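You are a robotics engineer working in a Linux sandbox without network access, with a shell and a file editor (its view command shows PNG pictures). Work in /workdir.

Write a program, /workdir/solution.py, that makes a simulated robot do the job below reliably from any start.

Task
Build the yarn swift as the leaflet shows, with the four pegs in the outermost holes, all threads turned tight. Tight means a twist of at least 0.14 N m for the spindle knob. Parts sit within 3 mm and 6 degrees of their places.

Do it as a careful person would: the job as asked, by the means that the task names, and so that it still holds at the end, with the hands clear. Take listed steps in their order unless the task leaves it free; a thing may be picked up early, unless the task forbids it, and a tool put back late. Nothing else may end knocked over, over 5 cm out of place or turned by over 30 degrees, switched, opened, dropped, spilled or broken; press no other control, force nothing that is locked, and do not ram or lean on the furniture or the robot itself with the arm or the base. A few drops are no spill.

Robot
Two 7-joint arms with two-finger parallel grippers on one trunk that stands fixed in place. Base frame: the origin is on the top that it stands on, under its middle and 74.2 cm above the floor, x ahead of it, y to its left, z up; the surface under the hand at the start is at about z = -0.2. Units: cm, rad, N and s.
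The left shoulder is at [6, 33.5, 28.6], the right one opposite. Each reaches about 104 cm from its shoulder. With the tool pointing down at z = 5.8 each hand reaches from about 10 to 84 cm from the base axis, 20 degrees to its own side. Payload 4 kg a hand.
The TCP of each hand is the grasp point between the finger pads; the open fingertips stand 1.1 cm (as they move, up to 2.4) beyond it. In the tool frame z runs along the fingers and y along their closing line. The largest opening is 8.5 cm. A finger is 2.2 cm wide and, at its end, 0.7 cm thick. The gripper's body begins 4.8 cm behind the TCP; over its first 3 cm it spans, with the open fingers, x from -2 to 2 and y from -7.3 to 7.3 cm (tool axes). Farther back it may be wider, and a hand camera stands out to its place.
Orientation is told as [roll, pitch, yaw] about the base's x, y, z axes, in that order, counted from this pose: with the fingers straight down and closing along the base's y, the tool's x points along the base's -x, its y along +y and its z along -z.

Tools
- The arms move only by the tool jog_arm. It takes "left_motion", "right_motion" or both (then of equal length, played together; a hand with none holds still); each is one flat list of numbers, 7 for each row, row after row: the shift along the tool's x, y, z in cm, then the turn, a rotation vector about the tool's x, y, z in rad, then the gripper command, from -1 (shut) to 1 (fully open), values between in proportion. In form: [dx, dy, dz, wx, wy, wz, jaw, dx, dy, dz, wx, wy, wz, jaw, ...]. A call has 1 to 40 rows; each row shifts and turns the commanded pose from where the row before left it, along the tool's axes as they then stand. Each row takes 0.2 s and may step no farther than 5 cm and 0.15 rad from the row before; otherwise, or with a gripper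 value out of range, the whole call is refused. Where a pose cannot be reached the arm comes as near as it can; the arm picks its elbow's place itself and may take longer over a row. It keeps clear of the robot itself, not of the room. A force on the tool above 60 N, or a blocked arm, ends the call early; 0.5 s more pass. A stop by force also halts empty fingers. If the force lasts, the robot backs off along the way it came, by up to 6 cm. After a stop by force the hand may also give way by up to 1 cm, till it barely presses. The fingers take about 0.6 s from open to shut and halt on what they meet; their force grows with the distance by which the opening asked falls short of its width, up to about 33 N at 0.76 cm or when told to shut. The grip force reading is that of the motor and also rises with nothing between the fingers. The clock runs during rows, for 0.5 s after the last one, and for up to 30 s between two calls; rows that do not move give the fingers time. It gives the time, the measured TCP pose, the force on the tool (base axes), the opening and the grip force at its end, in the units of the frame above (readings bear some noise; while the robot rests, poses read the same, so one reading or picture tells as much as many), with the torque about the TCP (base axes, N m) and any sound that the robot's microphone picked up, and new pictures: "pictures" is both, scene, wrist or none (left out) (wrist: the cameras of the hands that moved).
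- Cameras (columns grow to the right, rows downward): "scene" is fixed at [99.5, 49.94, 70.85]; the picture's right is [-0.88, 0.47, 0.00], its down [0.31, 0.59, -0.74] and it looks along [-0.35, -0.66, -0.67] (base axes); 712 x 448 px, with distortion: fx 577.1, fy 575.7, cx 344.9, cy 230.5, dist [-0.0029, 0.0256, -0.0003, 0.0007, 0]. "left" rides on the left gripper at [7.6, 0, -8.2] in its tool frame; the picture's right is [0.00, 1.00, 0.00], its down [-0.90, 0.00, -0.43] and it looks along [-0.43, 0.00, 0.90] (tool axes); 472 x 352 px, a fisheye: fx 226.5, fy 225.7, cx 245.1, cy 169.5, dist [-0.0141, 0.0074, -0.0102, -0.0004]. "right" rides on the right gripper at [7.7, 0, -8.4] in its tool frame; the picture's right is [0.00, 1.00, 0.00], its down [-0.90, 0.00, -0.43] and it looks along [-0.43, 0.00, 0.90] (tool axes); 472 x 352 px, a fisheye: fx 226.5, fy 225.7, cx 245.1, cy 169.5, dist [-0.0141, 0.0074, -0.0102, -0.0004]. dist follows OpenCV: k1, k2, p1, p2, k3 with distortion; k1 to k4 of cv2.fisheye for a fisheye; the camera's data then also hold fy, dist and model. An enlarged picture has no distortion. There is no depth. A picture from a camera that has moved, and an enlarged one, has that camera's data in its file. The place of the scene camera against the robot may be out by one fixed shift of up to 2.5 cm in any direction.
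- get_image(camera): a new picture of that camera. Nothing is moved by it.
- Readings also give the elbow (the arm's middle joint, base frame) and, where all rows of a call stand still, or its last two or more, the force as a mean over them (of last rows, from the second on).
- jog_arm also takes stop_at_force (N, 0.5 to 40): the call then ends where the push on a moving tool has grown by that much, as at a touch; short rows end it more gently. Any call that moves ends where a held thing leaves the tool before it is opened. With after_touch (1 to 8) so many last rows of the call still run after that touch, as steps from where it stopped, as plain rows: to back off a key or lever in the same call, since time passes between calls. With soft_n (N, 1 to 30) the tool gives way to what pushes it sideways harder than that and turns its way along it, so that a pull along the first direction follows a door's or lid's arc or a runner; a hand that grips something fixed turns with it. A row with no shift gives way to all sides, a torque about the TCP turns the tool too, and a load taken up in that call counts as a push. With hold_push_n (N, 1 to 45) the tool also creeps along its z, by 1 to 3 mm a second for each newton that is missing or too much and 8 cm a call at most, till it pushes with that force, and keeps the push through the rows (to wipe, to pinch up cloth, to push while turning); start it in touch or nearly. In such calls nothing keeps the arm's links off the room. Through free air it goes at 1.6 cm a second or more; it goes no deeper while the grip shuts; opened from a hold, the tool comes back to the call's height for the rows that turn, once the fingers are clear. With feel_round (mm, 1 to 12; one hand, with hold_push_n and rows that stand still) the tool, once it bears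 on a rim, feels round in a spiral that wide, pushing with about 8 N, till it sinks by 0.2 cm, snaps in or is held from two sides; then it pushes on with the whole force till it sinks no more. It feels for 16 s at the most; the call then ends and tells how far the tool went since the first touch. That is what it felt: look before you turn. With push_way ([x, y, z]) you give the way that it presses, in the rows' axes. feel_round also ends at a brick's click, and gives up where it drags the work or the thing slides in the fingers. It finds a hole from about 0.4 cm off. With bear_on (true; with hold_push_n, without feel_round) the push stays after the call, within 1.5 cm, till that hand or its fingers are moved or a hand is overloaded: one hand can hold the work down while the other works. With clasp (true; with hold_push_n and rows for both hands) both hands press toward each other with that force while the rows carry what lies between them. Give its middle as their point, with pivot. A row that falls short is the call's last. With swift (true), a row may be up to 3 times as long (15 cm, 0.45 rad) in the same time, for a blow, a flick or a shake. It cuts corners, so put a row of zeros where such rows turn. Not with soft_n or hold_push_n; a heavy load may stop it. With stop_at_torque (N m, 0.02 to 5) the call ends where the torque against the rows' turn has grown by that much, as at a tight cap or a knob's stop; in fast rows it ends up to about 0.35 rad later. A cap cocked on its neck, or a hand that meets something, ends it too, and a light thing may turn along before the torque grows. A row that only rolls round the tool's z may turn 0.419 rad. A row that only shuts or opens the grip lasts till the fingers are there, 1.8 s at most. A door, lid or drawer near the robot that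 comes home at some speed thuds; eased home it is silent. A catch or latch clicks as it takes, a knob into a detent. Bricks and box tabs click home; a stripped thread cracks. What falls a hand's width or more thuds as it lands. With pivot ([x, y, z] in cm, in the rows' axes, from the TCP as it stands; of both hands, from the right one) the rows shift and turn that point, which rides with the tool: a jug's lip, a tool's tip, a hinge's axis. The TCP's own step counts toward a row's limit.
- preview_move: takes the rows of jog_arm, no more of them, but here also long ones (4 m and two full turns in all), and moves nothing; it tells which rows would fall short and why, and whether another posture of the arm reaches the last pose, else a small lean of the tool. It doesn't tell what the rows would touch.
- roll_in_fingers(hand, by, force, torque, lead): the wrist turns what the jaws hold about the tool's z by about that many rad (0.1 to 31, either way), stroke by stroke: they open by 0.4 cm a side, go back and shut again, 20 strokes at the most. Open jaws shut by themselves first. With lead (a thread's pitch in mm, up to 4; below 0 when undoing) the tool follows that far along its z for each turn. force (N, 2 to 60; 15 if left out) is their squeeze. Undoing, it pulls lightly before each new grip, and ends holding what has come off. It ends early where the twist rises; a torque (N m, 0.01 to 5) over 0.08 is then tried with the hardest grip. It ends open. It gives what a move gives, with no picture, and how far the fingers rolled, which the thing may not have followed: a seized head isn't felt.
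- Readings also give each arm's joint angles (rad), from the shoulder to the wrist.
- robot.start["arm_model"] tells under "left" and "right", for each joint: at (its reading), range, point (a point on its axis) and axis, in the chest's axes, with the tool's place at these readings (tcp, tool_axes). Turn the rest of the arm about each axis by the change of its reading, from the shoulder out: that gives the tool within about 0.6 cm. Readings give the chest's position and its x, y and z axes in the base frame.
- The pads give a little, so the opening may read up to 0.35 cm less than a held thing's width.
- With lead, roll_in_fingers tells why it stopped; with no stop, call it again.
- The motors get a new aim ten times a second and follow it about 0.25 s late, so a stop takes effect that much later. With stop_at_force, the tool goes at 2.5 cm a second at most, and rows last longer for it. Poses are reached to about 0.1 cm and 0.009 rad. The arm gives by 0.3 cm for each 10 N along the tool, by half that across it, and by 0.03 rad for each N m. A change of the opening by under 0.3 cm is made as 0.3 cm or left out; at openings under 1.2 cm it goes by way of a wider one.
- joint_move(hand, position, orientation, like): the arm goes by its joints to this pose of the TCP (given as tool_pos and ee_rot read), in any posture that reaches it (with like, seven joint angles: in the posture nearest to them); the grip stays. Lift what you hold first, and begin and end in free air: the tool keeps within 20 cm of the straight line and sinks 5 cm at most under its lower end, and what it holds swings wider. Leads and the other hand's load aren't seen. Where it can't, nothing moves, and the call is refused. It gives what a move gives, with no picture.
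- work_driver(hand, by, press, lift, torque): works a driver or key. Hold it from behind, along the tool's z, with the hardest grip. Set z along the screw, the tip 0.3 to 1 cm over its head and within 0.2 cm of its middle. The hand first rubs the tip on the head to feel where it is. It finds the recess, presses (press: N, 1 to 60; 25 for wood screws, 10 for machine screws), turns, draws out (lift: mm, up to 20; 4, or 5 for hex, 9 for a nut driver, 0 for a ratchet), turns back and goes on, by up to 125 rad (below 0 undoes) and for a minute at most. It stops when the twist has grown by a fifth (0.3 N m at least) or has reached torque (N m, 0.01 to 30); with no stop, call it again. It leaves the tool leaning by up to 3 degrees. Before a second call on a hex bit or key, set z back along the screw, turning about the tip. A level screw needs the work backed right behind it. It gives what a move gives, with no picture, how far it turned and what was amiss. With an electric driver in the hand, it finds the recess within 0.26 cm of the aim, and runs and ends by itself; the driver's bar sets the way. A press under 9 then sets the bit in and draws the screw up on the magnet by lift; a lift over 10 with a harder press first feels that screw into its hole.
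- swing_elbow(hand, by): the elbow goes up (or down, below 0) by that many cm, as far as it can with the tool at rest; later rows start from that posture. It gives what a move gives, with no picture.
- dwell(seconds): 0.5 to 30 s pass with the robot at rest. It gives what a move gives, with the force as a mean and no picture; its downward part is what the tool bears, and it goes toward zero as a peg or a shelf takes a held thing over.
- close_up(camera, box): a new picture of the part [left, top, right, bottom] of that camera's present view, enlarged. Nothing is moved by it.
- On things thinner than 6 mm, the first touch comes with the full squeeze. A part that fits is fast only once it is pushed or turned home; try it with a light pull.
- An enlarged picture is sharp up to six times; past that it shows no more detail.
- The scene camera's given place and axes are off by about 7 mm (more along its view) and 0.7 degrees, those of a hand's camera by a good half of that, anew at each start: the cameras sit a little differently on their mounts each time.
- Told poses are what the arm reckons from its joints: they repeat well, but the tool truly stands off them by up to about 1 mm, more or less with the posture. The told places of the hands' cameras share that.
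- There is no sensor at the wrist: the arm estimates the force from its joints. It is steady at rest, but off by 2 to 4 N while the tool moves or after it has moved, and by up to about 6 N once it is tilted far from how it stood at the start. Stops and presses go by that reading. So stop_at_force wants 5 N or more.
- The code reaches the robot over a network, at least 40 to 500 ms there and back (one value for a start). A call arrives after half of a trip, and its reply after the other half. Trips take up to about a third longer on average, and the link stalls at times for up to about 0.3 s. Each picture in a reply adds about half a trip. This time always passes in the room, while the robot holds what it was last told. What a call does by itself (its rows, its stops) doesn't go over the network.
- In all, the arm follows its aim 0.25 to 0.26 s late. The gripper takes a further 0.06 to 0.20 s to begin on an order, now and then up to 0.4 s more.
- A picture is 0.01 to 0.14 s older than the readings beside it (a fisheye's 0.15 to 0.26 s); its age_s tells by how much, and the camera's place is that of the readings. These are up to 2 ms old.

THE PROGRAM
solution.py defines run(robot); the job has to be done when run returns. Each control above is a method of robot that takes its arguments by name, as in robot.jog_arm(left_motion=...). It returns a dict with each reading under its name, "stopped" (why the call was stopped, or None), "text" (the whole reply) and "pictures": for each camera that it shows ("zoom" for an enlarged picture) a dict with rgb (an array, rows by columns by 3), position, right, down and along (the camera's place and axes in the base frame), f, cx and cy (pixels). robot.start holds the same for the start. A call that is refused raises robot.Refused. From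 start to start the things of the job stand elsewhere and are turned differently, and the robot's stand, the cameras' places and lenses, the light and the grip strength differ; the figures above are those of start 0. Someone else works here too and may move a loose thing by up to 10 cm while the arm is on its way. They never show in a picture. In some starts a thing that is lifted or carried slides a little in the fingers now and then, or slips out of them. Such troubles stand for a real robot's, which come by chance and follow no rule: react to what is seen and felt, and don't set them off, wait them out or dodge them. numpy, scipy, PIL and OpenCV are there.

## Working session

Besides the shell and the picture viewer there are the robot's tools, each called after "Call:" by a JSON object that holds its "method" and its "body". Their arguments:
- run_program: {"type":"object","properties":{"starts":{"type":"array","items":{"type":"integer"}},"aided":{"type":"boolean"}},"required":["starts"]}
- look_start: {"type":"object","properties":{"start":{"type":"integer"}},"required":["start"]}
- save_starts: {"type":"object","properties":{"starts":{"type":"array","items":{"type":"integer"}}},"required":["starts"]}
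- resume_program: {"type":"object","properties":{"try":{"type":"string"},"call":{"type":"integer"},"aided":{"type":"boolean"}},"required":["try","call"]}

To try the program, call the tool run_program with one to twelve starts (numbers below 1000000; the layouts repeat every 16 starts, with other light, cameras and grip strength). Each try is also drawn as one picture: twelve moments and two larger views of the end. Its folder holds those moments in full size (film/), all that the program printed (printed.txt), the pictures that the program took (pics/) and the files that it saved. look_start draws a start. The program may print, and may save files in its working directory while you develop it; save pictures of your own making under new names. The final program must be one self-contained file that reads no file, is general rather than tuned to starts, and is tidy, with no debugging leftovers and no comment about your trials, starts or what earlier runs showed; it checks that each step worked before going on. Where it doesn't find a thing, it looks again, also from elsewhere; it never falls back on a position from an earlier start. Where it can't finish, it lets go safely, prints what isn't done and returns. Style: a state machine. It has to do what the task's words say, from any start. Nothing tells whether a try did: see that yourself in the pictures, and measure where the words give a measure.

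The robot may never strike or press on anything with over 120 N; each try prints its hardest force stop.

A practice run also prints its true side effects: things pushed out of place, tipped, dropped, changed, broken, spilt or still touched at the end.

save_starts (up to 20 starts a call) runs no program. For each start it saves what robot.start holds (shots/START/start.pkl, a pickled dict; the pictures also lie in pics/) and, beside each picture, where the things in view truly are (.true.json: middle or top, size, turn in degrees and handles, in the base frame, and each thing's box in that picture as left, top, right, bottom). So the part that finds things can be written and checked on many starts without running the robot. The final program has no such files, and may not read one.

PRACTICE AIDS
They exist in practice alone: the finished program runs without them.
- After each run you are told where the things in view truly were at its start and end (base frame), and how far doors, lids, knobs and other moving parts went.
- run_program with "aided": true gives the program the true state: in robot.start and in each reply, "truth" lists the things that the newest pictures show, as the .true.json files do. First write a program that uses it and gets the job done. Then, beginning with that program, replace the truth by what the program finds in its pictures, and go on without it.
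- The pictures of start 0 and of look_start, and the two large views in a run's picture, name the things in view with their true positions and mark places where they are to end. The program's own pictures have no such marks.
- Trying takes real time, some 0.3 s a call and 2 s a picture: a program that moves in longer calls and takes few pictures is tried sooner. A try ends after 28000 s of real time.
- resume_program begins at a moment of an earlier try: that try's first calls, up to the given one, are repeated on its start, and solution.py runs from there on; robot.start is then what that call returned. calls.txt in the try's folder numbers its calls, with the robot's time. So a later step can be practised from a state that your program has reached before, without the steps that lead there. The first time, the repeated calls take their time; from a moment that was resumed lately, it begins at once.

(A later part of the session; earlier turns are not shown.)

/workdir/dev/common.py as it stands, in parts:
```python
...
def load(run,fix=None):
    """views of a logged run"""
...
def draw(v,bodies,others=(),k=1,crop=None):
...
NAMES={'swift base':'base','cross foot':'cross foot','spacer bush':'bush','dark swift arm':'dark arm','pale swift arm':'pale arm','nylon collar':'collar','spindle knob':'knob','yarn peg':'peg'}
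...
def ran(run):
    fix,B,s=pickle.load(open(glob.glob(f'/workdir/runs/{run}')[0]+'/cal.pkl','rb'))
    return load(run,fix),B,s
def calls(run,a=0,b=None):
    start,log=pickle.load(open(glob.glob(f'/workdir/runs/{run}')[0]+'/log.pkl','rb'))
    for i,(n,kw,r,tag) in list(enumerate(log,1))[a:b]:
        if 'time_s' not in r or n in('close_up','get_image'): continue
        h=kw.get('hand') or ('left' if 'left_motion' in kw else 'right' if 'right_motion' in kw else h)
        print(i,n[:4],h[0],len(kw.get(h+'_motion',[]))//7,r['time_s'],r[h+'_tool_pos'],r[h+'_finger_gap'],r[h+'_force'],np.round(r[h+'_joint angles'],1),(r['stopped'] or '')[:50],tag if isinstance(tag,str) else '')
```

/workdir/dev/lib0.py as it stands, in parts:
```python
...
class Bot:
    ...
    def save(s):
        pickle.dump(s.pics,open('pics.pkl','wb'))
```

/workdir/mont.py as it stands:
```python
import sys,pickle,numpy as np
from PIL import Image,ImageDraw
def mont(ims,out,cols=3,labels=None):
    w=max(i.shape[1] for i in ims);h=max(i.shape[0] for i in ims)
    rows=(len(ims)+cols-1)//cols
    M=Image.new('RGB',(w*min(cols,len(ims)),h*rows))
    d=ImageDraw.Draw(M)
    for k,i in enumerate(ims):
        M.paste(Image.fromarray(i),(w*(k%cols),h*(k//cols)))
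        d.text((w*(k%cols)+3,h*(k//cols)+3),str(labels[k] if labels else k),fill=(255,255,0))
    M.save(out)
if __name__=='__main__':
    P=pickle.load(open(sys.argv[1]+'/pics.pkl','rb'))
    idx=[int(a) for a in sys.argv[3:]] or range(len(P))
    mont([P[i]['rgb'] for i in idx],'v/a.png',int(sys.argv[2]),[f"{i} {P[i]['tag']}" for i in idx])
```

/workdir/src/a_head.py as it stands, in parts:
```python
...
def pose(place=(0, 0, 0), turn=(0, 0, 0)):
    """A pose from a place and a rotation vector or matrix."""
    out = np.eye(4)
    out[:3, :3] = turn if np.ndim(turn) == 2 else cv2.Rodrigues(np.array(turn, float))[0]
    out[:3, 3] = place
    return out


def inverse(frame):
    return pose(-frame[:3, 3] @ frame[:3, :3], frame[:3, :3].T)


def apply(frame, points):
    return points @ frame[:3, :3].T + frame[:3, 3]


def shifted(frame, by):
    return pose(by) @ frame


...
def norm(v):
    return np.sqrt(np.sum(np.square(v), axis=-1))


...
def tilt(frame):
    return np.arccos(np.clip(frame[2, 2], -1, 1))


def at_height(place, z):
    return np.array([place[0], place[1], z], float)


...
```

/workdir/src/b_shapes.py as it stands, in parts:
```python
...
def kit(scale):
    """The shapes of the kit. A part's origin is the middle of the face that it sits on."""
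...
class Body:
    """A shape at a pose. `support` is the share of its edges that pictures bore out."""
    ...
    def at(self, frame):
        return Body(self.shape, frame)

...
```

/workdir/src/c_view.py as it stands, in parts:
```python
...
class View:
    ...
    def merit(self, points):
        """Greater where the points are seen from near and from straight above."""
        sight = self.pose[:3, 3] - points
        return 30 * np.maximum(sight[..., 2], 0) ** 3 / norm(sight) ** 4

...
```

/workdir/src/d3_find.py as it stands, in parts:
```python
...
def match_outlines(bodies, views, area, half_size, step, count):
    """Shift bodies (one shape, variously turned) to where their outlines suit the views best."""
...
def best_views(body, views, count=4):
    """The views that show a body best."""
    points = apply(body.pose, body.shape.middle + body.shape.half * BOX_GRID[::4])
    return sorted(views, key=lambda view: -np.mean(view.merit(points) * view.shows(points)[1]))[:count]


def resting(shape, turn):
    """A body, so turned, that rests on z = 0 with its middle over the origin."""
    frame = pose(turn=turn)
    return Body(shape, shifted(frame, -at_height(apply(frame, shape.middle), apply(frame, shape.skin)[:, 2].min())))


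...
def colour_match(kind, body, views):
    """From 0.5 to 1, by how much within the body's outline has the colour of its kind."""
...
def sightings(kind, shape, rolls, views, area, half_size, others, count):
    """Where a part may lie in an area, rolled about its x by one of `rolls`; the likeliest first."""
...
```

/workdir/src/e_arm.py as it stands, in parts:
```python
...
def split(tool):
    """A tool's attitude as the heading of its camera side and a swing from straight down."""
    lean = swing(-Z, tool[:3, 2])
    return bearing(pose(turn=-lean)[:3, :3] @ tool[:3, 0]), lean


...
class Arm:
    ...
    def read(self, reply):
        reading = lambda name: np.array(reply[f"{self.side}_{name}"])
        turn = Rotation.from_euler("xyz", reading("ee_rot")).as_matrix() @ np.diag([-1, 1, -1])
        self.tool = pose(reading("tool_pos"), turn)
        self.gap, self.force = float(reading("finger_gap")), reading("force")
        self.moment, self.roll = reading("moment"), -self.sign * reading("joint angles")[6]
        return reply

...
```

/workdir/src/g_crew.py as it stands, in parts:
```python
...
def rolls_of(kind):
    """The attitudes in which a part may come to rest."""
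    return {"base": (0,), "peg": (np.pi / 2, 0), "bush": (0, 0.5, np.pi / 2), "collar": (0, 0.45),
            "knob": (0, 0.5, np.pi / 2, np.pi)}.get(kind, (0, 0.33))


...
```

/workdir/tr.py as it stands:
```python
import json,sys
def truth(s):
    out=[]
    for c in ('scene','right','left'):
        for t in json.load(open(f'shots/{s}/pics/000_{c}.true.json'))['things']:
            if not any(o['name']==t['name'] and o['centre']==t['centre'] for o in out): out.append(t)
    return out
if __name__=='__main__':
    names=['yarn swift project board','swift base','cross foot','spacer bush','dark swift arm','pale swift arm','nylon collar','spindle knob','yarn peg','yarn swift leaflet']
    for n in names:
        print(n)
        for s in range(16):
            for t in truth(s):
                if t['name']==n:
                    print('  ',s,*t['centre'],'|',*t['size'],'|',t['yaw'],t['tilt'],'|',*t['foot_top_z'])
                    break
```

```bash
cd /workdir && for d in 009 010 011 012; do echo == $d; ls runs/${d}_start14 runs/${d}_start14/pics | tr '\n' ' '; echo; done; cut -c1-230 runs/012_start14/printed.txt | head -90
```

```text
== 009
runs/009_start14: calls.txt film film.png pics pics.pkl printed.txt solution.py  runs/009_start14/pics: 126_right.json 126_right.png 129_right.json 129_right.png 132_right.json 132_right.png 135_right.json 135_right.png 138_right.json 138_right.png 141_right.json 141_right.png 
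== 010
runs/010_start14: calls.txt film film.png pics pics.pkl printed.txt solution.py  runs/010_start14/pics: 143_right.json 143_right.png 147_right.json 147_right.png 149_right.json 149_right.png 151_right.json 151_right.png 152_zoom.json 152_zoom.png 
== 011
runs/011_start14: calls.txt film film.png pics pics.pkl printed.txt solution.py  runs/011_start14/pics: 127_right.json 127_right.png 160_right.json 160_right.png 162_right.json 162_right.png 163_zoom.json 163_zoom.png 
== 012
runs/012_start14: calls.txt film film.png pics pics.pkl printed.txt solution.py  runs/012_start14/pics: 127_right.json 127_right.png 134_left.json 134_left.png 136_zoom.json 136_zoom.png 138_zoom.json 138_zoom.png 144_left.json 144_left.png 145_zoom.json 145_zoom.png 146_scene.json 146_scene.png 147_zoom.json 147_zoom.png 150_zoom.json 150_zoom.png 152_zoom.json 152_zoom.png 156_left.json 156_left.png 159_zoom.json 159_zoom.png 161_zoom.json 161_zoom.png 167_left.json 167_left.png 168_zoom.json 168_zoom.png 169_scene.json 169_scene.png 170_zoom.json 170_zoom.png 173_zoom.json 173_zoom.png 175_zoom.json 175_zoom.png 178_left.json 178_left.png 
go err [ 0.08 -0.02 -0.02] [-2.  2.  0.] t 177.7 [58.12, 1.73, 11.83] [0.002, -0.002, -3.1] F [-0.6, -0.7, 1.4] M [-0.19, 0.1, 0.32] gap 3.16 35.1 []
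go err [ 0.08  0.   -0.02] [-0.  2. -0.] t 179.0 [58.12, 1.75, 11.83] [0.0, -0.002, -3.1] F [-0.1, -0.1, 1.6] M [-0.03, 0.04, 0.33] gap 5.0 0.1 []
go err [ 0.04 -0.03  0.06] [0. 0. 2.] t 180.2 [58.08, 1.72, 19.91] [0.0, 0.0, -3.098] F [1.3, 1.0, 0.6] M [-0.05, 0.33, 0.01] gap 5.0 0.1 []
go err [ 0.05 -0.08  0.04] [ 3. -1. -2.] t 184.5 [60.05, -25.08, 20.04] [0.002, 0.002, -1.002] F [-0.3, 1.0, -0.2] M [-0.23, 0.05, 0.06] gap 5.0 0.0 []
go err [-0.04  0.04 -0.01] [0. 0. 0.] t 187.5 [57.96, 22.04, 21.99] [0.0, 0.0, 0.0] F [-0.1, 0.6, -0.8] M [-0.24, 0.09, -0.19] gap 8.53 0.1 []
go err [-0.03  0.11  0.08] [-2.  2. -2.] t 190.2 [74.2, 14.14, 12.08] [-0.002, 0.002, -0.002] F [-0.5, -0.2, -0.2] M [-0.11, -0.11, -0.32] gap 4.05 0.0 []
go err [ 0.03 -0.03 -0.07] [-2.  2. -2.] t 193.1 [67.93, 22.67, 15.53] [-0.002, 0.002, -0.002] F [-0.8, 0.2, -0.1] M [0.07, -0.1, -0.15] gap 4.52 0.1 []
go err [ 0.03 -0.09  0.07] [-4.  0. -2.] t 198.1 [67.93, 22.61, 8.37] [-0.004, 0.0, -0.002] F [0.7, -0.9, -1.4] M [0.15, 0.01, -0.13] gap 4.52 0.0 []
go err [ 0.02  0.   -0.01] [-4.  2. -2.] t 199.6 [67.92, 22.7, 8.29] [-0.004, 0.002, -0.002] F [0.4, -0.2, -1.6] M [-0.04, 0.0, -0.15] gap 1.39 34.7 []
go err [0.05 0.03 0.06] [-4.  0. -2.] t 202.2 [67.95, 22.73, 10.86] [-0.004, 0.0, -0.002] F [0.1, 0.2, -1.8] M [0.01, -0.05, -0.22] gap 1.39 34.6 []
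go err [0.   0.04 0.  ] [-2.  2. -2.] t 204.9 [67.9, 22.74, 20.3] [-0.002, 0.002, -0.002] F [-0.4, -0.6, 0.2] M [0.07, 0.02, -0.17] gap 1.39 34.5 []
      yarn peg [67.9, 22.8, 18.4] 90.0 0 [13.1, 23.6] {}
      yarn peg [61.3, 22.7, 6.4] 90.0 0 [1.1, 11.6] {}
      yarn peg [54.7, 22.8, 6.4] 90.0 0 [1.1, 11.6] {}
      yarn peg [48.1, 22.8, 6.4] 90.0 0 [1.1, 11.6] {}
go err [ 0.02  0.06 -0.04] [-2.  2. -2.] t 209.1 [70.25, 14.09, 20.26] [-0.002, 0.002, -0.002] F [0.0, 0.7, -1.0] M [-0.13, 0.01, -0.19] gap 1.39 34.9 []
go err [0.06 0.07 0.07] [-2.  2. -2.] t 211.4 [70.29, 14.1, 14.87] [-0.002, 0.002, -0.002] F [-0.7, -0.7, -0.4] M [0.08, -0.25, -0.13] gap 1.39 34.9 []
      yarn peg [70.3, 14.1, 12.9] 90.0 0 [7.7, 18.2] {}
      yarn peg [61.3, 22.7, 6.4] 90.0 0 [1.1, 11.6] {}
      yarn peg [54.7, 22.8, 6.4] 90.0 0 [1.1, 11.6] {}
      yarn peg [48.1, 22.8, 6.4] 90.0 0 [1.1, 11.6] {}
      pale swift arm [57.9, 1.7, 6.1] 45.0 0 [5.2, 7.1] {}
go err [ 0.07 -0.01  0.18] [-4.  2. -2.] t 215.4 [70.3, 14.02, 12.38] [-0.004, 0.002, -0.002] F [0.0, 1.1, 2.0] M [-0.23, 0.05, -0.07] gap 1.39 34.9 []
      yarn peg [70.3, 14.0, 10.4] 90.0 0 [5.2, 15.7] {}
      yarn peg [61.3, 22.7, 6.4] 90.0 0 [1.1, 11.6] {}
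      yarn peg [54.7, 22.8, 6.4] 90.0 0 [1.1, 11.6] {}
      yarn peg [48.1, 22.8, 6.4] 90.0 0 [1.1, 11.6] {}
      pale swift arm [58.0, 1.7, 6.3] 45.0 7 [3.1, 9.5] {}
      dark swift arm [57.9, 1.7, 6.2] 135.0 1 [5.2, 7.2] {}
      swift base [58.0, 1.8, 5.0] 90.0 0 [0.7, 9.4] {}
go err [0.05 0.03 0.09] [-4.  2. -2.] t 217.4 [70.28, 14.06, 12.29] [-0.004, 0.002, -0.002] F [1.6, 1.7, -0.6] M [-0.25, 0.24, -0.2] gap 4.49 0.0 []
go err [0.05 0.19 0.03] [-4.  2. -2.] t 219.4 [70.28, 14.22, 20.23] [-0.004, 0.002, -0.002] F [-1.1, -0.3, 1.4] M [0.03, -0.17, -0.16] gap 4.49 0.0 []
      yarn peg [67.4, 9.1, 8.1] -47.0 91 [6.5, 9.6] {}
      yarn peg [61.3, 22.7, 6.4] 90.0 0 [1.1, 11.6] {}
      yarn peg [54.7, 22.8, 6.4] 90.0 0 [1.1, 11.6] {}
      yarn peg [48.1, 22.8, 6.4] 90.0 0 [1.1, 11.6] {}
      pale swift arm [58.0, 1.7, 6.1] 44.0 0 [5.2, 7.1] {}
      dark swift arm [57.9, 1.7, 6.2] 134.0 0 [5.2, 7.1] {}
      swift base [58.0, 1.8, 5.0] 90.0 0 [0.7, 9.4] {}
go err [ 0.06 -0.    0.05] [-0. -2. -2.] t 222.8 [49.83, 14.03, 22.05] [0.0, -0.002, -0.002] F [-0.9, 1.0, -0.1] M [-0.08, -0.16, -0.19] gap 4.49 0.1 []
go err [0.03 0.06 0.1 ] [-0. -2. -2.] t 225.0 [49.8, 14.09, 12.1] [0.0, -0.002, -0.002] F [-0.8, -0.6, 0.3] M [0.04, -0.03, -0.23] gap 4.01 0.0 []
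go err [-0.01 -0.03  0.08] [ 0.  0. -2.] t 228.0 [61.29, 22.67, 15.68] [0.0, 0.0, -0.002] F [-0.5, 0.2, -0.9] M [-0.02, -0.09, -0.16] gap 4.49 0.0 []
go err [ 0.   -0.01  0.06] [ 0.  0. -2.] t 231.1 [61.3, 22.69, 11.36] [0.0, 0.0, -0.002] F [-0.9, -0.7, 1.2] M [0.07, -0.16, -0.07] gap 4.49 0.0 []
go err [0.03 0.05 0.12] [-3.  0. -3.] t 233.8 [61.33, 22.75, 11.42] [-0.003, 0.0, -0.003] F [-1.1, -1.8, 2.4] M [-0.06, -0.2, -0.1] gap 1.77 34.8 []
go err [0.03 0.08 0.13] [-0. -2. -2.] t 236.5 [61.33, 22.78, 13.93] [0.0, -0.002, -0.002] F [-1.0, 1.0, -0.8] M [-0.21, -0.23, -0.42] gap 1.77 34.7 []
go err [0.02 0.07 0.14] [ 0.  0. -2.] t 238.4 [61.32, 22.77, 23.44] [0.0, 0.0, -0.002] F [-0.1, 1.1, -0.8] M [-0.23, -0.04, -0.18] gap 1.77 35.0 []
      yarn peg [67.4, 9.1, 8.1] -47.0 91 [6.5, 9.6] {}
      yarn peg [61.3, 22.8, 18.3] 90.0 0 [13.0, 23.6] {}
      yarn peg [54.7, 22.8, 6.4] 90.0 0 [1.1, 11.6] {}
      yarn peg [48.1, 22.8, 6.4] 90.0 0 [1.1, 11.6] {}
go err [-0.03  0.07  0.01] [-0. -2. -2.] t 243.2 [45.74, 14.1, 23.31] [0.0, -0.002, -0.002] F [0.7, 0.7, -1.5] M [0.06, 0.04, -0.15] gap 1.77 34.6 []
go err [-0.09  0.05  0.05] [-0. -2. -2.] t 244.7 [45.68, 14.08, 17.85] [0.0, -0.002, -0.002] F [0.4, 0.7, -1.8] M [-0.06, 0.01, -0.21] gap 1.77 34.5 []
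      yarn peg [67.4, 9.1, 8.1] -47.0 91 [6.5, 9.6] {}
      yarn peg [45.7, 14.1, 12.8] 90.0 0 [7.6, 18.1] {}
      yarn peg [54.7, 22.8, 6.4] 90.0 0 [1.1, 11.6] {}
      yarn peg [48.1, 22.8, 6.4] 90.0 0 [1.1, 11.6] {}
      pale swift arm [58.0, 1.7, 6.1] 44.0 0 [5.2, 7.1] {}
go err [-0.01  0.07  0.44] [ 0.  0. -2.] t 248.8 [45.76, 14.1, 15.64] [0.0, 0.0, -0.002] F [-0.4, -0.4, 0.6] M [0.12, -0.1, -0.1] gap 1.77 34.7 ["stopped in row 13 (left hand): the force on the tool changed by as much as was asked
      yarn peg [66.1, 10.9, 1.7] 147.0 91 [0.3, 3.0] {}
      yarn peg [45.7, 14.1, 10.6] 90.0 0 [5.3, 15.9] {}
      yarn peg [54.7, 22.8, 6.4] 90.0 0 [1.1, 11.6] {}
      yarn peg [48.1, 22.8, 6.4] 90.0 0 [1.1, 11.6] {}
      pale swift arm [57.9, 1.7, 6.3] 44.0 6 [5.1, 7.5] {}
      dark swift arm [57.9, 1.8, 6.3] 134.0 6 [3.3, 9.3] {}
      swift base [57.9, 1.8, 5.0] 90.0 0 [0.7, 9.4] {}
go err [-0.01  0.   -0.01] [0. 0. 0.] t 250.6 [45.75, 14.1, 15.63] [0.0, 0.0, -0.002] F [-0.4, -0.3, -0.9] M [0.09, -0.11, -0.08] gap 4.49 0.1 ['heard: thud']
go err [-0.04 -0.02  0.  ] [-2. -2. -0.] t 252.0 [45.72, 14.08, 23.64] [-0.002, -0.002, -0.002] F [-0.8, 1.4, -1.6] M [-0.24, -0.21, -0.28] gap 4.49 0.1 []
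      yarn peg [66.1, 10.9, 1.7] 147.0 91 [0.3, 3.0] {}
      yarn peg [55.6, 17.4, 1.7] -90.0 91 [0.2, 3.2] {}
      yarn peg [54.7, 22.8, 6.4] 90.0 0 [1.1, 11.6] {}
      yarn peg [48.1, 22.8, 6.4] 90.0 0 [1.1, 11.6] {}
      pale swift arm [57.9, 1.7, 6.1] 44.0 0 [5.2, 7.1] {}
      dark swift arm [57.9, 1.7, 6.2] 135.0 0 [5.2, 7.1] {}
      swift base [57.9, 1.8, 5.0] 90.0 0 [0.7, 9.4] {}
go err [-0.01  0.01 -0.11] [0. 2. 1.] t 253.8 [49.76, 14.04, 21.89] [0.0, 0.002, -0.001] F [-0.9, -0.4, 0.2] M [-0.16, -0.28, -0.06] gap 4.49 0.0 []
```

```bash
cd /workdir && ls shots | tr '\n' ' '; cat > dev/t17.py <<'E'
exec(open('dev/common.py').read())
S=[(d,pickle.load(open(d,'rb'))) for d in sorted(glob.glob('shots/*/start.pkl'))]+[(d,pickle.load(open(d,'rb'))[0]) for d in sorted(glob.glob('runs/01[58]*/log.pkl'))]
for d,s in S:
    print(d.split('/')[1],*[f"{np.round(s[h+'_tool_pos']).astype(int)} {np.round(s[h+'_joint angles'],1)}" for h in('left','right')])
m=S[0][1]['arm_model']; print(m['left']['range'],m['right']['range'])
E
python3 dev/t17.py
```

```text
0 1 10 11 12 13 14 15 16 17 18 19 2 20 21 22 23 24 25 26 27 28 29 3 30 31 4 41 5 57 6 7 73 8 89 9 0 [44 15 29] [-0.   0.4 -0.7  1.6  0.2  1.3  2.5] [ 50 -21  25] [-0.3  0.5 -0.8  1.5  0.4  1.3  2.5]
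1 [42 20 33] [-0.1  0.2 -0.6  1.6  0.1  1.4  2.6] [ 44 -13  35] [ 0.1  0.3 -0.6  1.4  0.2  1.5  2.5]
10 [48 25 33] [-0.5  0.6 -1.3  1.4  0.5  1.5  2.5] [ 44 -14  32] [-0.   0.3 -0.7  1.5  0.2  1.4  2.5]
11 [51 31 28] [-0.6  0.5 -1.   1.5  0.5  1.4  2.7] [ 50 -20  25] [-0.2  0.6 -0.8  1.5  0.4  1.3  2.5]
12 [44 37 28] [ 0.4  0.2  0.7  1.7 -0.2  1.2 -2.9] [38 -1 33] [ 0.8  0.3  0.   1.4 -0.   1.4  2.4]
13 [47 34 28] [ 2.2 -0.7  1.6  1.6  0.7  1.5  2.5] [ 45 -11  31] [ 0.1  0.4 -0.6  1.4  0.2  1.4  2.4]
14 [45  9 29] [ 0.2  0.4 -0.6  1.4  0.2  1.3  2.4] [ 46 -30  28] [-0.8  0.7 -1.6  1.6  0.7  1.5  2.3]
15 [48 41 26] [ 0.6  0.5  1.2  1.6 -0.5  1.3 -2.4] [ 44 -12  25] [ 0.1  0.4 -0.6  1.6  0.3  1.2  2.4]
16 [44 13 30] [ 0.   0.4 -0.7  1.5  0.2  1.3  2.4] [ 48 -25  29] [-0.4  0.4 -0.8  1.5  0.3  1.3  2.6]
17 [40 23 35] [-0.3  0.2 -0.7  1.6  0.1  1.4  2.7] [ 45 -11  28] [ 0.1  0.4 -0.6  1.5  0.2  1.3  2.4]
18 [49 39 27] [ 0.5  0.4  1.   1.6 -0.4  1.3 -2.6] [45 -9 25] [ 0.2  0.5 -0.5  1.5  0.2  1.2  2.4]
19 [40 23 30] [-0.7  0.6 -1.6  1.7  0.6  1.5  2.2] [37 -4 28] [ 0.7  0.3 -0.1  1.6  0.   1.3  2.4]
2 [41 35 31] [ 1.9 -0.5  1.6  1.8  0.5  1.4  2.7] [46 -7 28] [ 0.4  0.4 -0.3  1.4  0.1  1.3  2.4]
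20 [52 41 28] [ 0.3  0.4  0.7  1.5 -0.3  1.3 -2.7] [ 44 -12  26] [ 0.1  0.4 -0.6  1.6  0.2  1.2  2.4]
21 [46 43 30] [ 0.5  0.4  1.   1.6 -0.3  1.3 -2.6] [46 -7 28] [ 0.3  0.5 -0.4  1.4  0.2  1.3  2.4]
22 [47 27 31] [-0.7  0.6 -1.3  1.5  0.5  1.5  2.5] [ 42 -18  28] [-0.2  0.3 -0.8  1.7  0.3  1.3  2.5]
23 [45 11 26] [ 0.1  0.4 -0.6  1.5  0.2  1.2  2.4] [ 52 -27  26] [-0.4  0.6 -0.9  1.5  0.4  1.3  2.6]
24 [39 24 31] [-0.8  0.5 -1.6  1.7  0.5  1.4  2.3] [ 44 -14  28] [ 0.   0.4 -0.6  1.6  0.2  1.3  2.5]
25 [44 13 26] [ 0.   0.4 -0.6  1.6  0.2  1.2  2.4] [ 48 -25  31] [-0.5  0.5 -1.2  1.5  0.5  1.5  2.5]
26 [43 17 31] [-0.   0.3 -0.6  1.6  0.2  1.3  2.6] [ 43 -16  31] [-0.1  0.3 -0.7  1.5  0.2  1.4  2.5]
27 [50 21 25] [-0.2  0.5 -0.7  1.5  0.3  1.2  2.6] [ 50 -21  25] [-0.3  0.5 -0.8  1.5  0.4  1.3  2.5]
28 [49 38 32] [ 0.5  0.4  1.   1.5 -0.3  1.4 -2.7] [45 -9 27] [ 0.2  0.4 -0.5  1.5  0.2  1.3  2.4]
29 [48 24 32] [-0.5  0.5 -1.1  1.4  0.4  1.5  2.6] [45 -8 31] [ 0.3  0.4 -0.4  1.4  0.1  1.4  2.5]
3 [37 27 33] [-0.9  0.7 -1.9  1.7  0.7  1.7  2.1] [37 -8 34] [ 0.4  0.2 -0.3  1.5  0.1  1.4  2.4]
30 [44 14 28] [ 0.   0.4 -0.6  1.6  0.2  1.3  2.5] [ 45 -30  32] [-0.8  0.6 -1.5  1.5  0.6  1.5  2.5]
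31 [38 25 33] [ 2.3 -0.8  1.2  1.8  0.7  1.7  2. ] [ 45 -10  27] [ 0.2  0.4 -0.5  1.5  0.2  1.3  2.4]
4 [52 35 27] [-0.7  0.7 -1.3  1.5  0.7  1.5  2.6] [37 -6 31] [ 0.5  0.3 -0.3  1.5  0.1  1.4  2.4]
41 [43 15 36] [ 0.1  0.3 -0.5  1.4  0.1  1.5  2.6] [ 43 -17  35] [-0.1  0.3 -0.7  1.5  0.2  1.5  2.6]
5 [50 44 29] [ 0.3  0.5  0.9  1.5 -0.4  1.4 -2.6] [ 45 -11  33] [ 0.2  0.4 -0.5  1.4  0.2  1.4  2.5]
57 [41 21 28] [-0.4  0.3 -1.   1.7  0.3  1.2  2.5] [ 49 -24  29] [-0.5  0.6 -1.1  1.5  0.5  1.4  2.5]
6 [48 25 26] [-0.3  0.4 -0.7  1.6  0.3  1.2  2.7] [ 36 -11  35] [ 0.3  0.2 -0.4  1.6  0.1  1.4  2.4]
7 [43 15 28] [ 0.   0.3 -0.5  1.6  0.2  1.3  2.5] [ 48 -25  30] [-0.5  0.5 -1.2  1.5  0.5  1.4  2.5]
73 [49 24 29] [-0.3  0.4 -0.8  1.5  0.3  1.3  2.7] [ 41 -21  35] [-0.5  0.3 -1.1  1.6  0.3  1.5  2.5]
8 [42 18 30] [-0.3  0.3 -0.9  1.6  0.2  1.3  2.5] [ 44 -15  35] [-0.   0.3 -0.7  1.4  0.2  1.5  2.5]
89 [44 15 35] [-0.1  0.4 -0.8  1.4  0.3  1.5  2.4] [ 50 -21  26] [-0.2  0.5 -0.8  1.5  0.4  1.3  2.5]
9 [49 23 28] [-0.3  0.5 -0.8  1.5  0.3  1.3  2.6] [ 49 -24  26] [-0.3  0.5 -0.8  1.6  0.3  1.3  2.6]
015_start17 [40 23 35] [-0.3  0.2 -0.7  1.6  0.1  1.4  2.7] [ 45 -11  28] [ 0.1  0.4 -0.6  1.5  0.2  1.3  2.4]
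015_start18 [49 39 27] [ 0.5  0.4  1.   1.6 -0.4  1.3 -2.6] [45 -9 25] [ 0.2  0.5 -0.5  1.5  0.2  1.2  2.4]
015_start21 [46 43 30] [ 0.5  0.4  1.   1.6 -0.3  1.3 -2.6] [46 -7 28] [ 0.3  0.5 -0.4  1.4  0.2  1.3  2.4]
015_start23 [45 11 26] [ 0.1  0.4 -0.6  1.5  0.2  1.2  2.4] [ 52 -27  26] [-0.4  0.6 -0.9  1.5  0.4  1.3  2.6]
015_start24 [39 24 31] [-0.8  0.5 -1.6  1.7  0.5  1.4  2.3] [ 44 -14  28] [ 0.   0.4 -0.6  1.6  0.2  1.3  2.5]
015_start27 [50 21 25] [-0.2  0.5 -0.7  1.5  0.3  1.2  2.6] [ 50 -21  25] [-0.3  0.5 -0.8  1.5  0.4  1.3  2.5]
015_start29 [48 24 32] [-0.5  0.5 -1.1  1.4  0.4  1.5  2.6] [45 -8 31] [ 0.3  0.4 -0.4  1.4  0.1  1.4  2.5]
015_start41 [43 15 36] [ 0.1  0.3 -0.5  1.4  0.1  1.5  2.6] [ 43 -17  35] [-0.1  0.3 -0.7  1.5  0.2  1.5  2.6]
018_start32 [44 13 27] [ 0.   0.4 -0.6  1.6  0.2  1.3  2.4] [ 48 -25  27] [-0.6  0.6 -1.2  1.6  0.6  1.4  2.4]
018_start33 [42 18 35] [-0.1  0.2 -0.6  1.5  0.1  1.5  2.6] [37 -9 34] [ 0.4  0.2 -0.3  1.5  0.1  1.4  2.4]
018_start37 [42 35 30] [ 2.  -0.7  1.4  1.8  0.7  1.5  2.4] [46 -2 25] [ 0.6  0.5 -0.1  1.4  0.1  1.3  2.4]
018_start39 [44 12 30] [-0.   0.4 -0.8  1.5  0.3  1.4  2.4] [ 48 -26  28] [-0.6  0.6 -1.3  1.6  0.6  1.4  2.4]
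018_start40 [41 22 33] [-0.   0.2 -0.4  1.6  0.1  1.4  2.8] [ 51 -19  24] [-0.2  0.6 -0.8  1.5  0.4  1.3  2.5]
018_start43 [42 19 34] [-0.1  0.2 -0.6  1.5  0.1  1.4  2.6] [ 43 -17  31] [-0.1  0.3 -0.7  1.6  0.2  1.3  2.5]
018_start44 [48 36 33] [ 0.6  0.4  1.1  1.5 -0.3  1.5 -2.7] [ 48 -54  28] [-0.1  0.5  0.6  1.4 -0.3  1.4 -2.4]
018_start45 [47 28 28] [-0.7  0.6 -1.3  1.6  0.6  1.4  2.5] [ 43 -15  35] [-0.1  0.3 -0.7  1.4  0.2  1.5  2.5]
[[-3.05433, 3.05433], [-2.19911, 2.19911], [-3.05433, 3.05433], [0.03491, 2.53073], [-3.05433, 3.05433], [-2.04204, 2.04204], [-3.05433, 3.05433]] [[-3.05433, 3.05433], [-2.19911, 2.19911], [-3.05433, 3.05433], [0.03491, 2.53073], [-3.05433, 3.05433], [-2.04204, 2.04204], [-3.05433, 3.05433]]
```

```bash
cd /workdir && python3 -c "
exec(open('dev/common.py').read())
calls('019_start37',0,60)
" | cut -c1-170 | grep ' l '
```

```text
1 jog_ l 40 8.7 [41.67, 34.96, 30.47] 8.53 [-1.4, 2.1, 1.2] [ 2.5 -0.1  2.5  1.7  0.1  1.3 -2.4]  survey
2 jog_ l 29 15.6 [45.0, 25.96, 33.01] 8.53 [-0.8, 2.3, -0.5] [ 2.4 -0.   2.2  1.8  0.1  1.1 -0.2]  survey
7 jog_ l 17 32.0 [59.85, 23.35, 17.87] 8.53 [-1.4, 2.8, 1.0] [ 2.6 -1.1  1.9  1.1  0.6  1.5  1.6]  survey
9 jog_ l 10 35.1 [60.49, 23.7, 16.1] 8.53 [-1.6, 1.9, -0.3] [ 3.  -0.9  2.4  1.2  0.7  1.4  0.5]  survey
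11 jog_ l 9 38.1 [56.67, 27.74, 16.0] 8.53 [0.9, 0.7, 0.7] [ 2.7 -0.5  2.5  1.9  0.6  0.5 -0.5]  survey
13 jog_ l 9 41.0 [61.18, 30.75, 16.02] 8.53 [-1.1, 0.8, -0.1] [ 2.8 -0.8  2.5  1.2  0.4  1.3 -1.1]  survey
15 jog_ l 10 44.2 [59.34, 33.25, 17.9] 8.53 [-0.9, 0.8, 0.1] [ 3.  -0.9  2.4  1.2  0.8  1.6 -2.5]  survey
17 jog_ l 23 51.2 [46.55, 49.79, 35.6] 8.53 [0.5, -0.8, -0.7] [ 2.  -0.8  1.4  1.4  0.8  1.8  0.3]  survey
```

```bash
cd /workdir && grep -v '^    j' runs/010_start14/printed.txt | grep -v 'pale' | cut -c1-330 | tail -32; echo; grep -v '^    j' runs/011_start14/printed.txt | grep -v 'pale\|^back' | cut -c1-330 | tail -24; grep -n roll_in runs/010_start14/solution.py runs/009_start14/solution.py
```

```text
go err [-0.03  0.05  0.1 ] [ -1.  -7. 342.] t 389.5 [57.97, 1.73, 11.2] [0.0, -0.007, 0.042] F [-0.1, 1.9, 0.2] M [-0.28, 0.11, 0.06] gap 4.76 0.1 []
roll t 407.0 [58.05, 1.62, 11.04] [0.003, 0.011, -3.103] F [-0.1, 1.1, 2.7] M [-0.18, -0.08, 0.12] gap 0.0 27.4 ['fingers rolled: 0.0', 'strokes: 0', 'stopped: the grip shut on nothing']
      spindle knob [60.7, 1.6, 9.3] 17.0 0 [8.2, 10.3] {}
      swift base [60.7, 1.6, 5.0] 88.0 0 [0.7, 9.4] {}
      nylon collar [60.8, 1.6, 7.6] -67.0 0 [7.1, 8.0] {}
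roll t 409.9 [58.05, 1.62, 11.05] [0.003, 0.011, -3.103] F [-0.1, 0.9, 2.6] M [-0.15, -0.1, 0.12] gap 0.0 27.2 ['fingers rolled: 0.0', 'strokes: 0', 'stopped: the jaws are shut, and hold nothing']
      spindle knob [60.7, 1.6, 9.3] 17.0 0 [8.2, 10.3] {}
      swift base [60.7, 1.6, 5.0] 88.0 0 [0.7, 9.4] {}
      nylon collar [60.8, 1.6, 7.6] -67.0 0 [7.1, 8.0] {}
roll t 412.8 [58.05, 1.62, 11.05] [0.003, 0.011, -3.103] F [-0.2, 1.1, 2.5] M [-0.18, -0.11, 0.11] gap 0.0 27.2 ['fingers rolled: 0.0', 'strokes: 0', 'stopped: the jaws are shut, and hold nothing']
      spindle knob [60.7, 1.6, 9.3] 17.0 0 [8.2, 10.3] {}
      swift base [60.7, 1.6, 5.0] 88.0 0 [0.7, 9.4] {}
      nylon collar [60.8, 1.6, 7.6] -67.0 0 [7.1, 8.0] {}

turn t 234.6 [58.09, 1.8, 11.25] [-0.002, -0.002, 1.909] F [0.4, -0.6, 1.5] M [0.03, 0.04, -0.09] gap 3.13 20.1 []
      spindle knob [58.0, 1.8, 9.6] -24.0 0 [8.6, 10.7] {}
      swift base [58.0, 1.8, 5.0] 88.0 0 [0.7, 9.4] {}
turn t 244.2 [58.1, 1.78, 11.14] [-0.002, -0.002, 1.909] F [0.4, 1.2, 4.5] M [-0.27, 0.3, 0.27] gap 3.2 17.6 []
      spindle knob [58.0, 1.8, 9.5] 106.0 0 [8.5, 10.6] {}
      swift base [58.0, 1.8, 5.0] 88.0 0 [0.7, 9.4] {}
turn t 250.2 [58.09, 1.75, 11.09] [0.0, 0.002, -1.035] F [0.0, 0.3, 0.8] M [-0.08, -0.18, 0.04] gap 3.2 17.4 ['stopped in row 3 (right hand): the torque grew by the amount asked; the commanded pose is now the measured one']
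      spindle knob [58.0, 1.8, 9.5] 91.0 0 [8.5, 10.6] {}
      swift base [58.0, 1.8, 5.0] 89.0 0 [0.7, 9.4] {}
turn t 258.0 [58.11, 1.76, 11.04] [-0.003, 0.002, 2.044] F [-0.9, 1.9, 2.7] M [0.0, -0.13, -0.09] gap 3.16 17.1 []
      spindle knob [58.1, 1.7, 9.4] -162.0 0 [8.4, 10.5] {}
      swift base [58.1, 1.7, 5.0] 88.0 0 [0.7, 9.4] {}
turn t 264.3 [58.13, 1.7, 11.03] [0.0, 0.005, -1.019] F [-0.8, -0.2, 2.0] M [0.18, -0.08, -0.02] gap 3.2 16.8 ['stopped in row 3 (right hand): the torque grew by the amount asked; the commanded pose is now the measured one']
      spindle knob [58.0, 1.7, 9.4] 176.0 0 [8.4, 10.5] {}
      swift base [58.0, 1.7, 5.0] 89.0 0 [0.7, 9.4] {}
turn t 268.9 [58.08, 1.73, 10.93] [0.002, 0.011, -0.183] F [0.0, 0.4, -0.4] M [-0.11, 0.42, -0.05] gap 3.09 19.6 ['stopped in row 3 (right hand): the torque grew by the amount asked; the commanded pose is now the measured one']
      spindle knob [58.1, 1.8, 9.4] 154.0 0 [8.4, 10.5] {}
      swift base [58.1, 1.8, 5.0] 89.0 0 [0.7, 9.4] {}
roll t 315.6 [58.11, 1.73, 10.86] [-0.007, 0.0, -2.995] F [0.5, 0.1, 1.1] M [-0.15, 0.09, 0.03] gap 4.79 0.0 ['fingers rolled: 8.901', 'strokes: 5', 'stopped: the twist at the wrist rose to the torque asked for']
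      spindle knob [58.0, 1.8, 9.3] -33.0 0 [8.2, 10.3] {}
      swift base [58.0, 1.8, 5.0] 63.0 0 [0.7, 9.4] {}
roll t 323.5 [58.14, 1.71, 10.86] [-0.007, -0.007, 2.292] F [0.2, 0.7, 1.1] M [-0.1, -0.02, 0.32] gap 4.76 0.1 ['fingers rolled: 0.995', 'strokes: 1']
      spindle knob [58.0, 1.8, 9.3] -90.0 0 [8.2, 10.3] {}
      swift base [58.0, 1.8, 5.0] 7.0 0 [0.7, 9.4] {}
runs/010_start14/solution.py:118:        b.last=robot.roll_in_fingers(hand=h,by=(12,3,1)[i],force=15,torque=(0.2,.2,.4)[i],lead=1.25); b.show(h,'roll')
runs/009_start14/solution.py:116:        b.last=robot.roll_in_fingers(hand=h,by=(6.3,31,31,6,6)[i],force=15,torque=(0.2,.2,.2,.2,.3)[i],lead=1.25); b.show(h,'roll')
```

```bash
cd /workdir && cat > dev/t18.py <<'E'
exec(open('dev/common.py').read())
V,B,s=ran('019_start45'); K=kit(s); T={NAMES[t['name']]:t for t in truth(13) if t['name'] in NAMES}
print(T['bush'], apply(inverse(B),np.array(T['bush']['centre'])), K['board'].half)
W=[v for v in V if not isinstance(v.tag,tuple)]; sh=K['bush']; c=np.array(T['bush']['centre']); board=Body(K['board'],B)
rolled=resting(sh,np.pi/2*X); bodies=[rolled.at(pose(turn=y*Z)@rolled.pose) for y in np.arange(0,2*np.pi,.3)]
for dz in(0,-1):
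    m=match_outlines(bodies,W,shifted(B,dz*Z),(50,24),.25,400)
    print([(i,round(float(sc),2),(Body(sh,f).middle-c).round(1)) for i,(_,f,sc) in enumerate(m) if norm((Body(sh,f).middle-c)[:2])<1.5],m[0][2])
g=Body(sh,pose(c-sh.middle)); bv=best_views(g,W,6)
print([round(float(v.merit(c)),2) for v in bv])
Zs=[v for v in V if isinstance(v.tag,tuple) and v.tag[:2]==('good','bush')]
t=time.time(); f=sightings('bush',sh,rolls_of('bush'),Zs,pose(at_height(c,B[2,3])),(5,5),[board],2); print(time.time()-t,[((x.middle-c).round(1),round(x.support,2),round(tilt(x.pose),2),round(colour_match('bush',x,Zs),2)) for x in f])
ims=[draw(v,[f[0]],k=4,crop=236) for v in bv[:4]]+[cv2.resize(draw(v,[f[0]]),(236,236)) for v in Zs]
Image.fromarray(np.hstack(ims)).save('v/a.png')
E
python3 dev/t18.py
```

```text
{'name': 'spacer bush', 'centre': [75.4, -10.2, 1.0], 'size': [3.0, 2.8, 2.6], 'yaw': -83.0, 'tilt': 90, 'foot_top_z': [-0.9, 2.8], 'box': [361, 295, 376, 311]} [-11.536 -18.311   0.502] [38.053 15.314  1.392]
[(164, 0.17, array([-0.3, -0.7,  1. ]))] 0.42344773
[(141, 0.23, array([-0.3, -0.2, -0. ]))] 0.43537658
[0.98, 0.6, 0.56, 0.54, 0.55, 0.41]
0.9260096549987793 [(array([0.1, 0.2, 0.5]), np.float64(0.06), np.float64(0.06), np.float64(0.78)), (array([-0. , -0.4, -0.2]), np.float64(0.06), np.float64(0.5), np.float64(0.79)), (array([2.9, 0.7, 0.2]), np.float64(0.05), np.float64(1.58), np.float64(0.52)), (array([-0.1, -1.6,  0.2]), np.float64(0.04), np.float64(0.11), np.float64(0.61)), (array([3.3, 2.2, 1.1]), np.float64(0.03), np.float64(0.43), np.float64(0.52))]
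```

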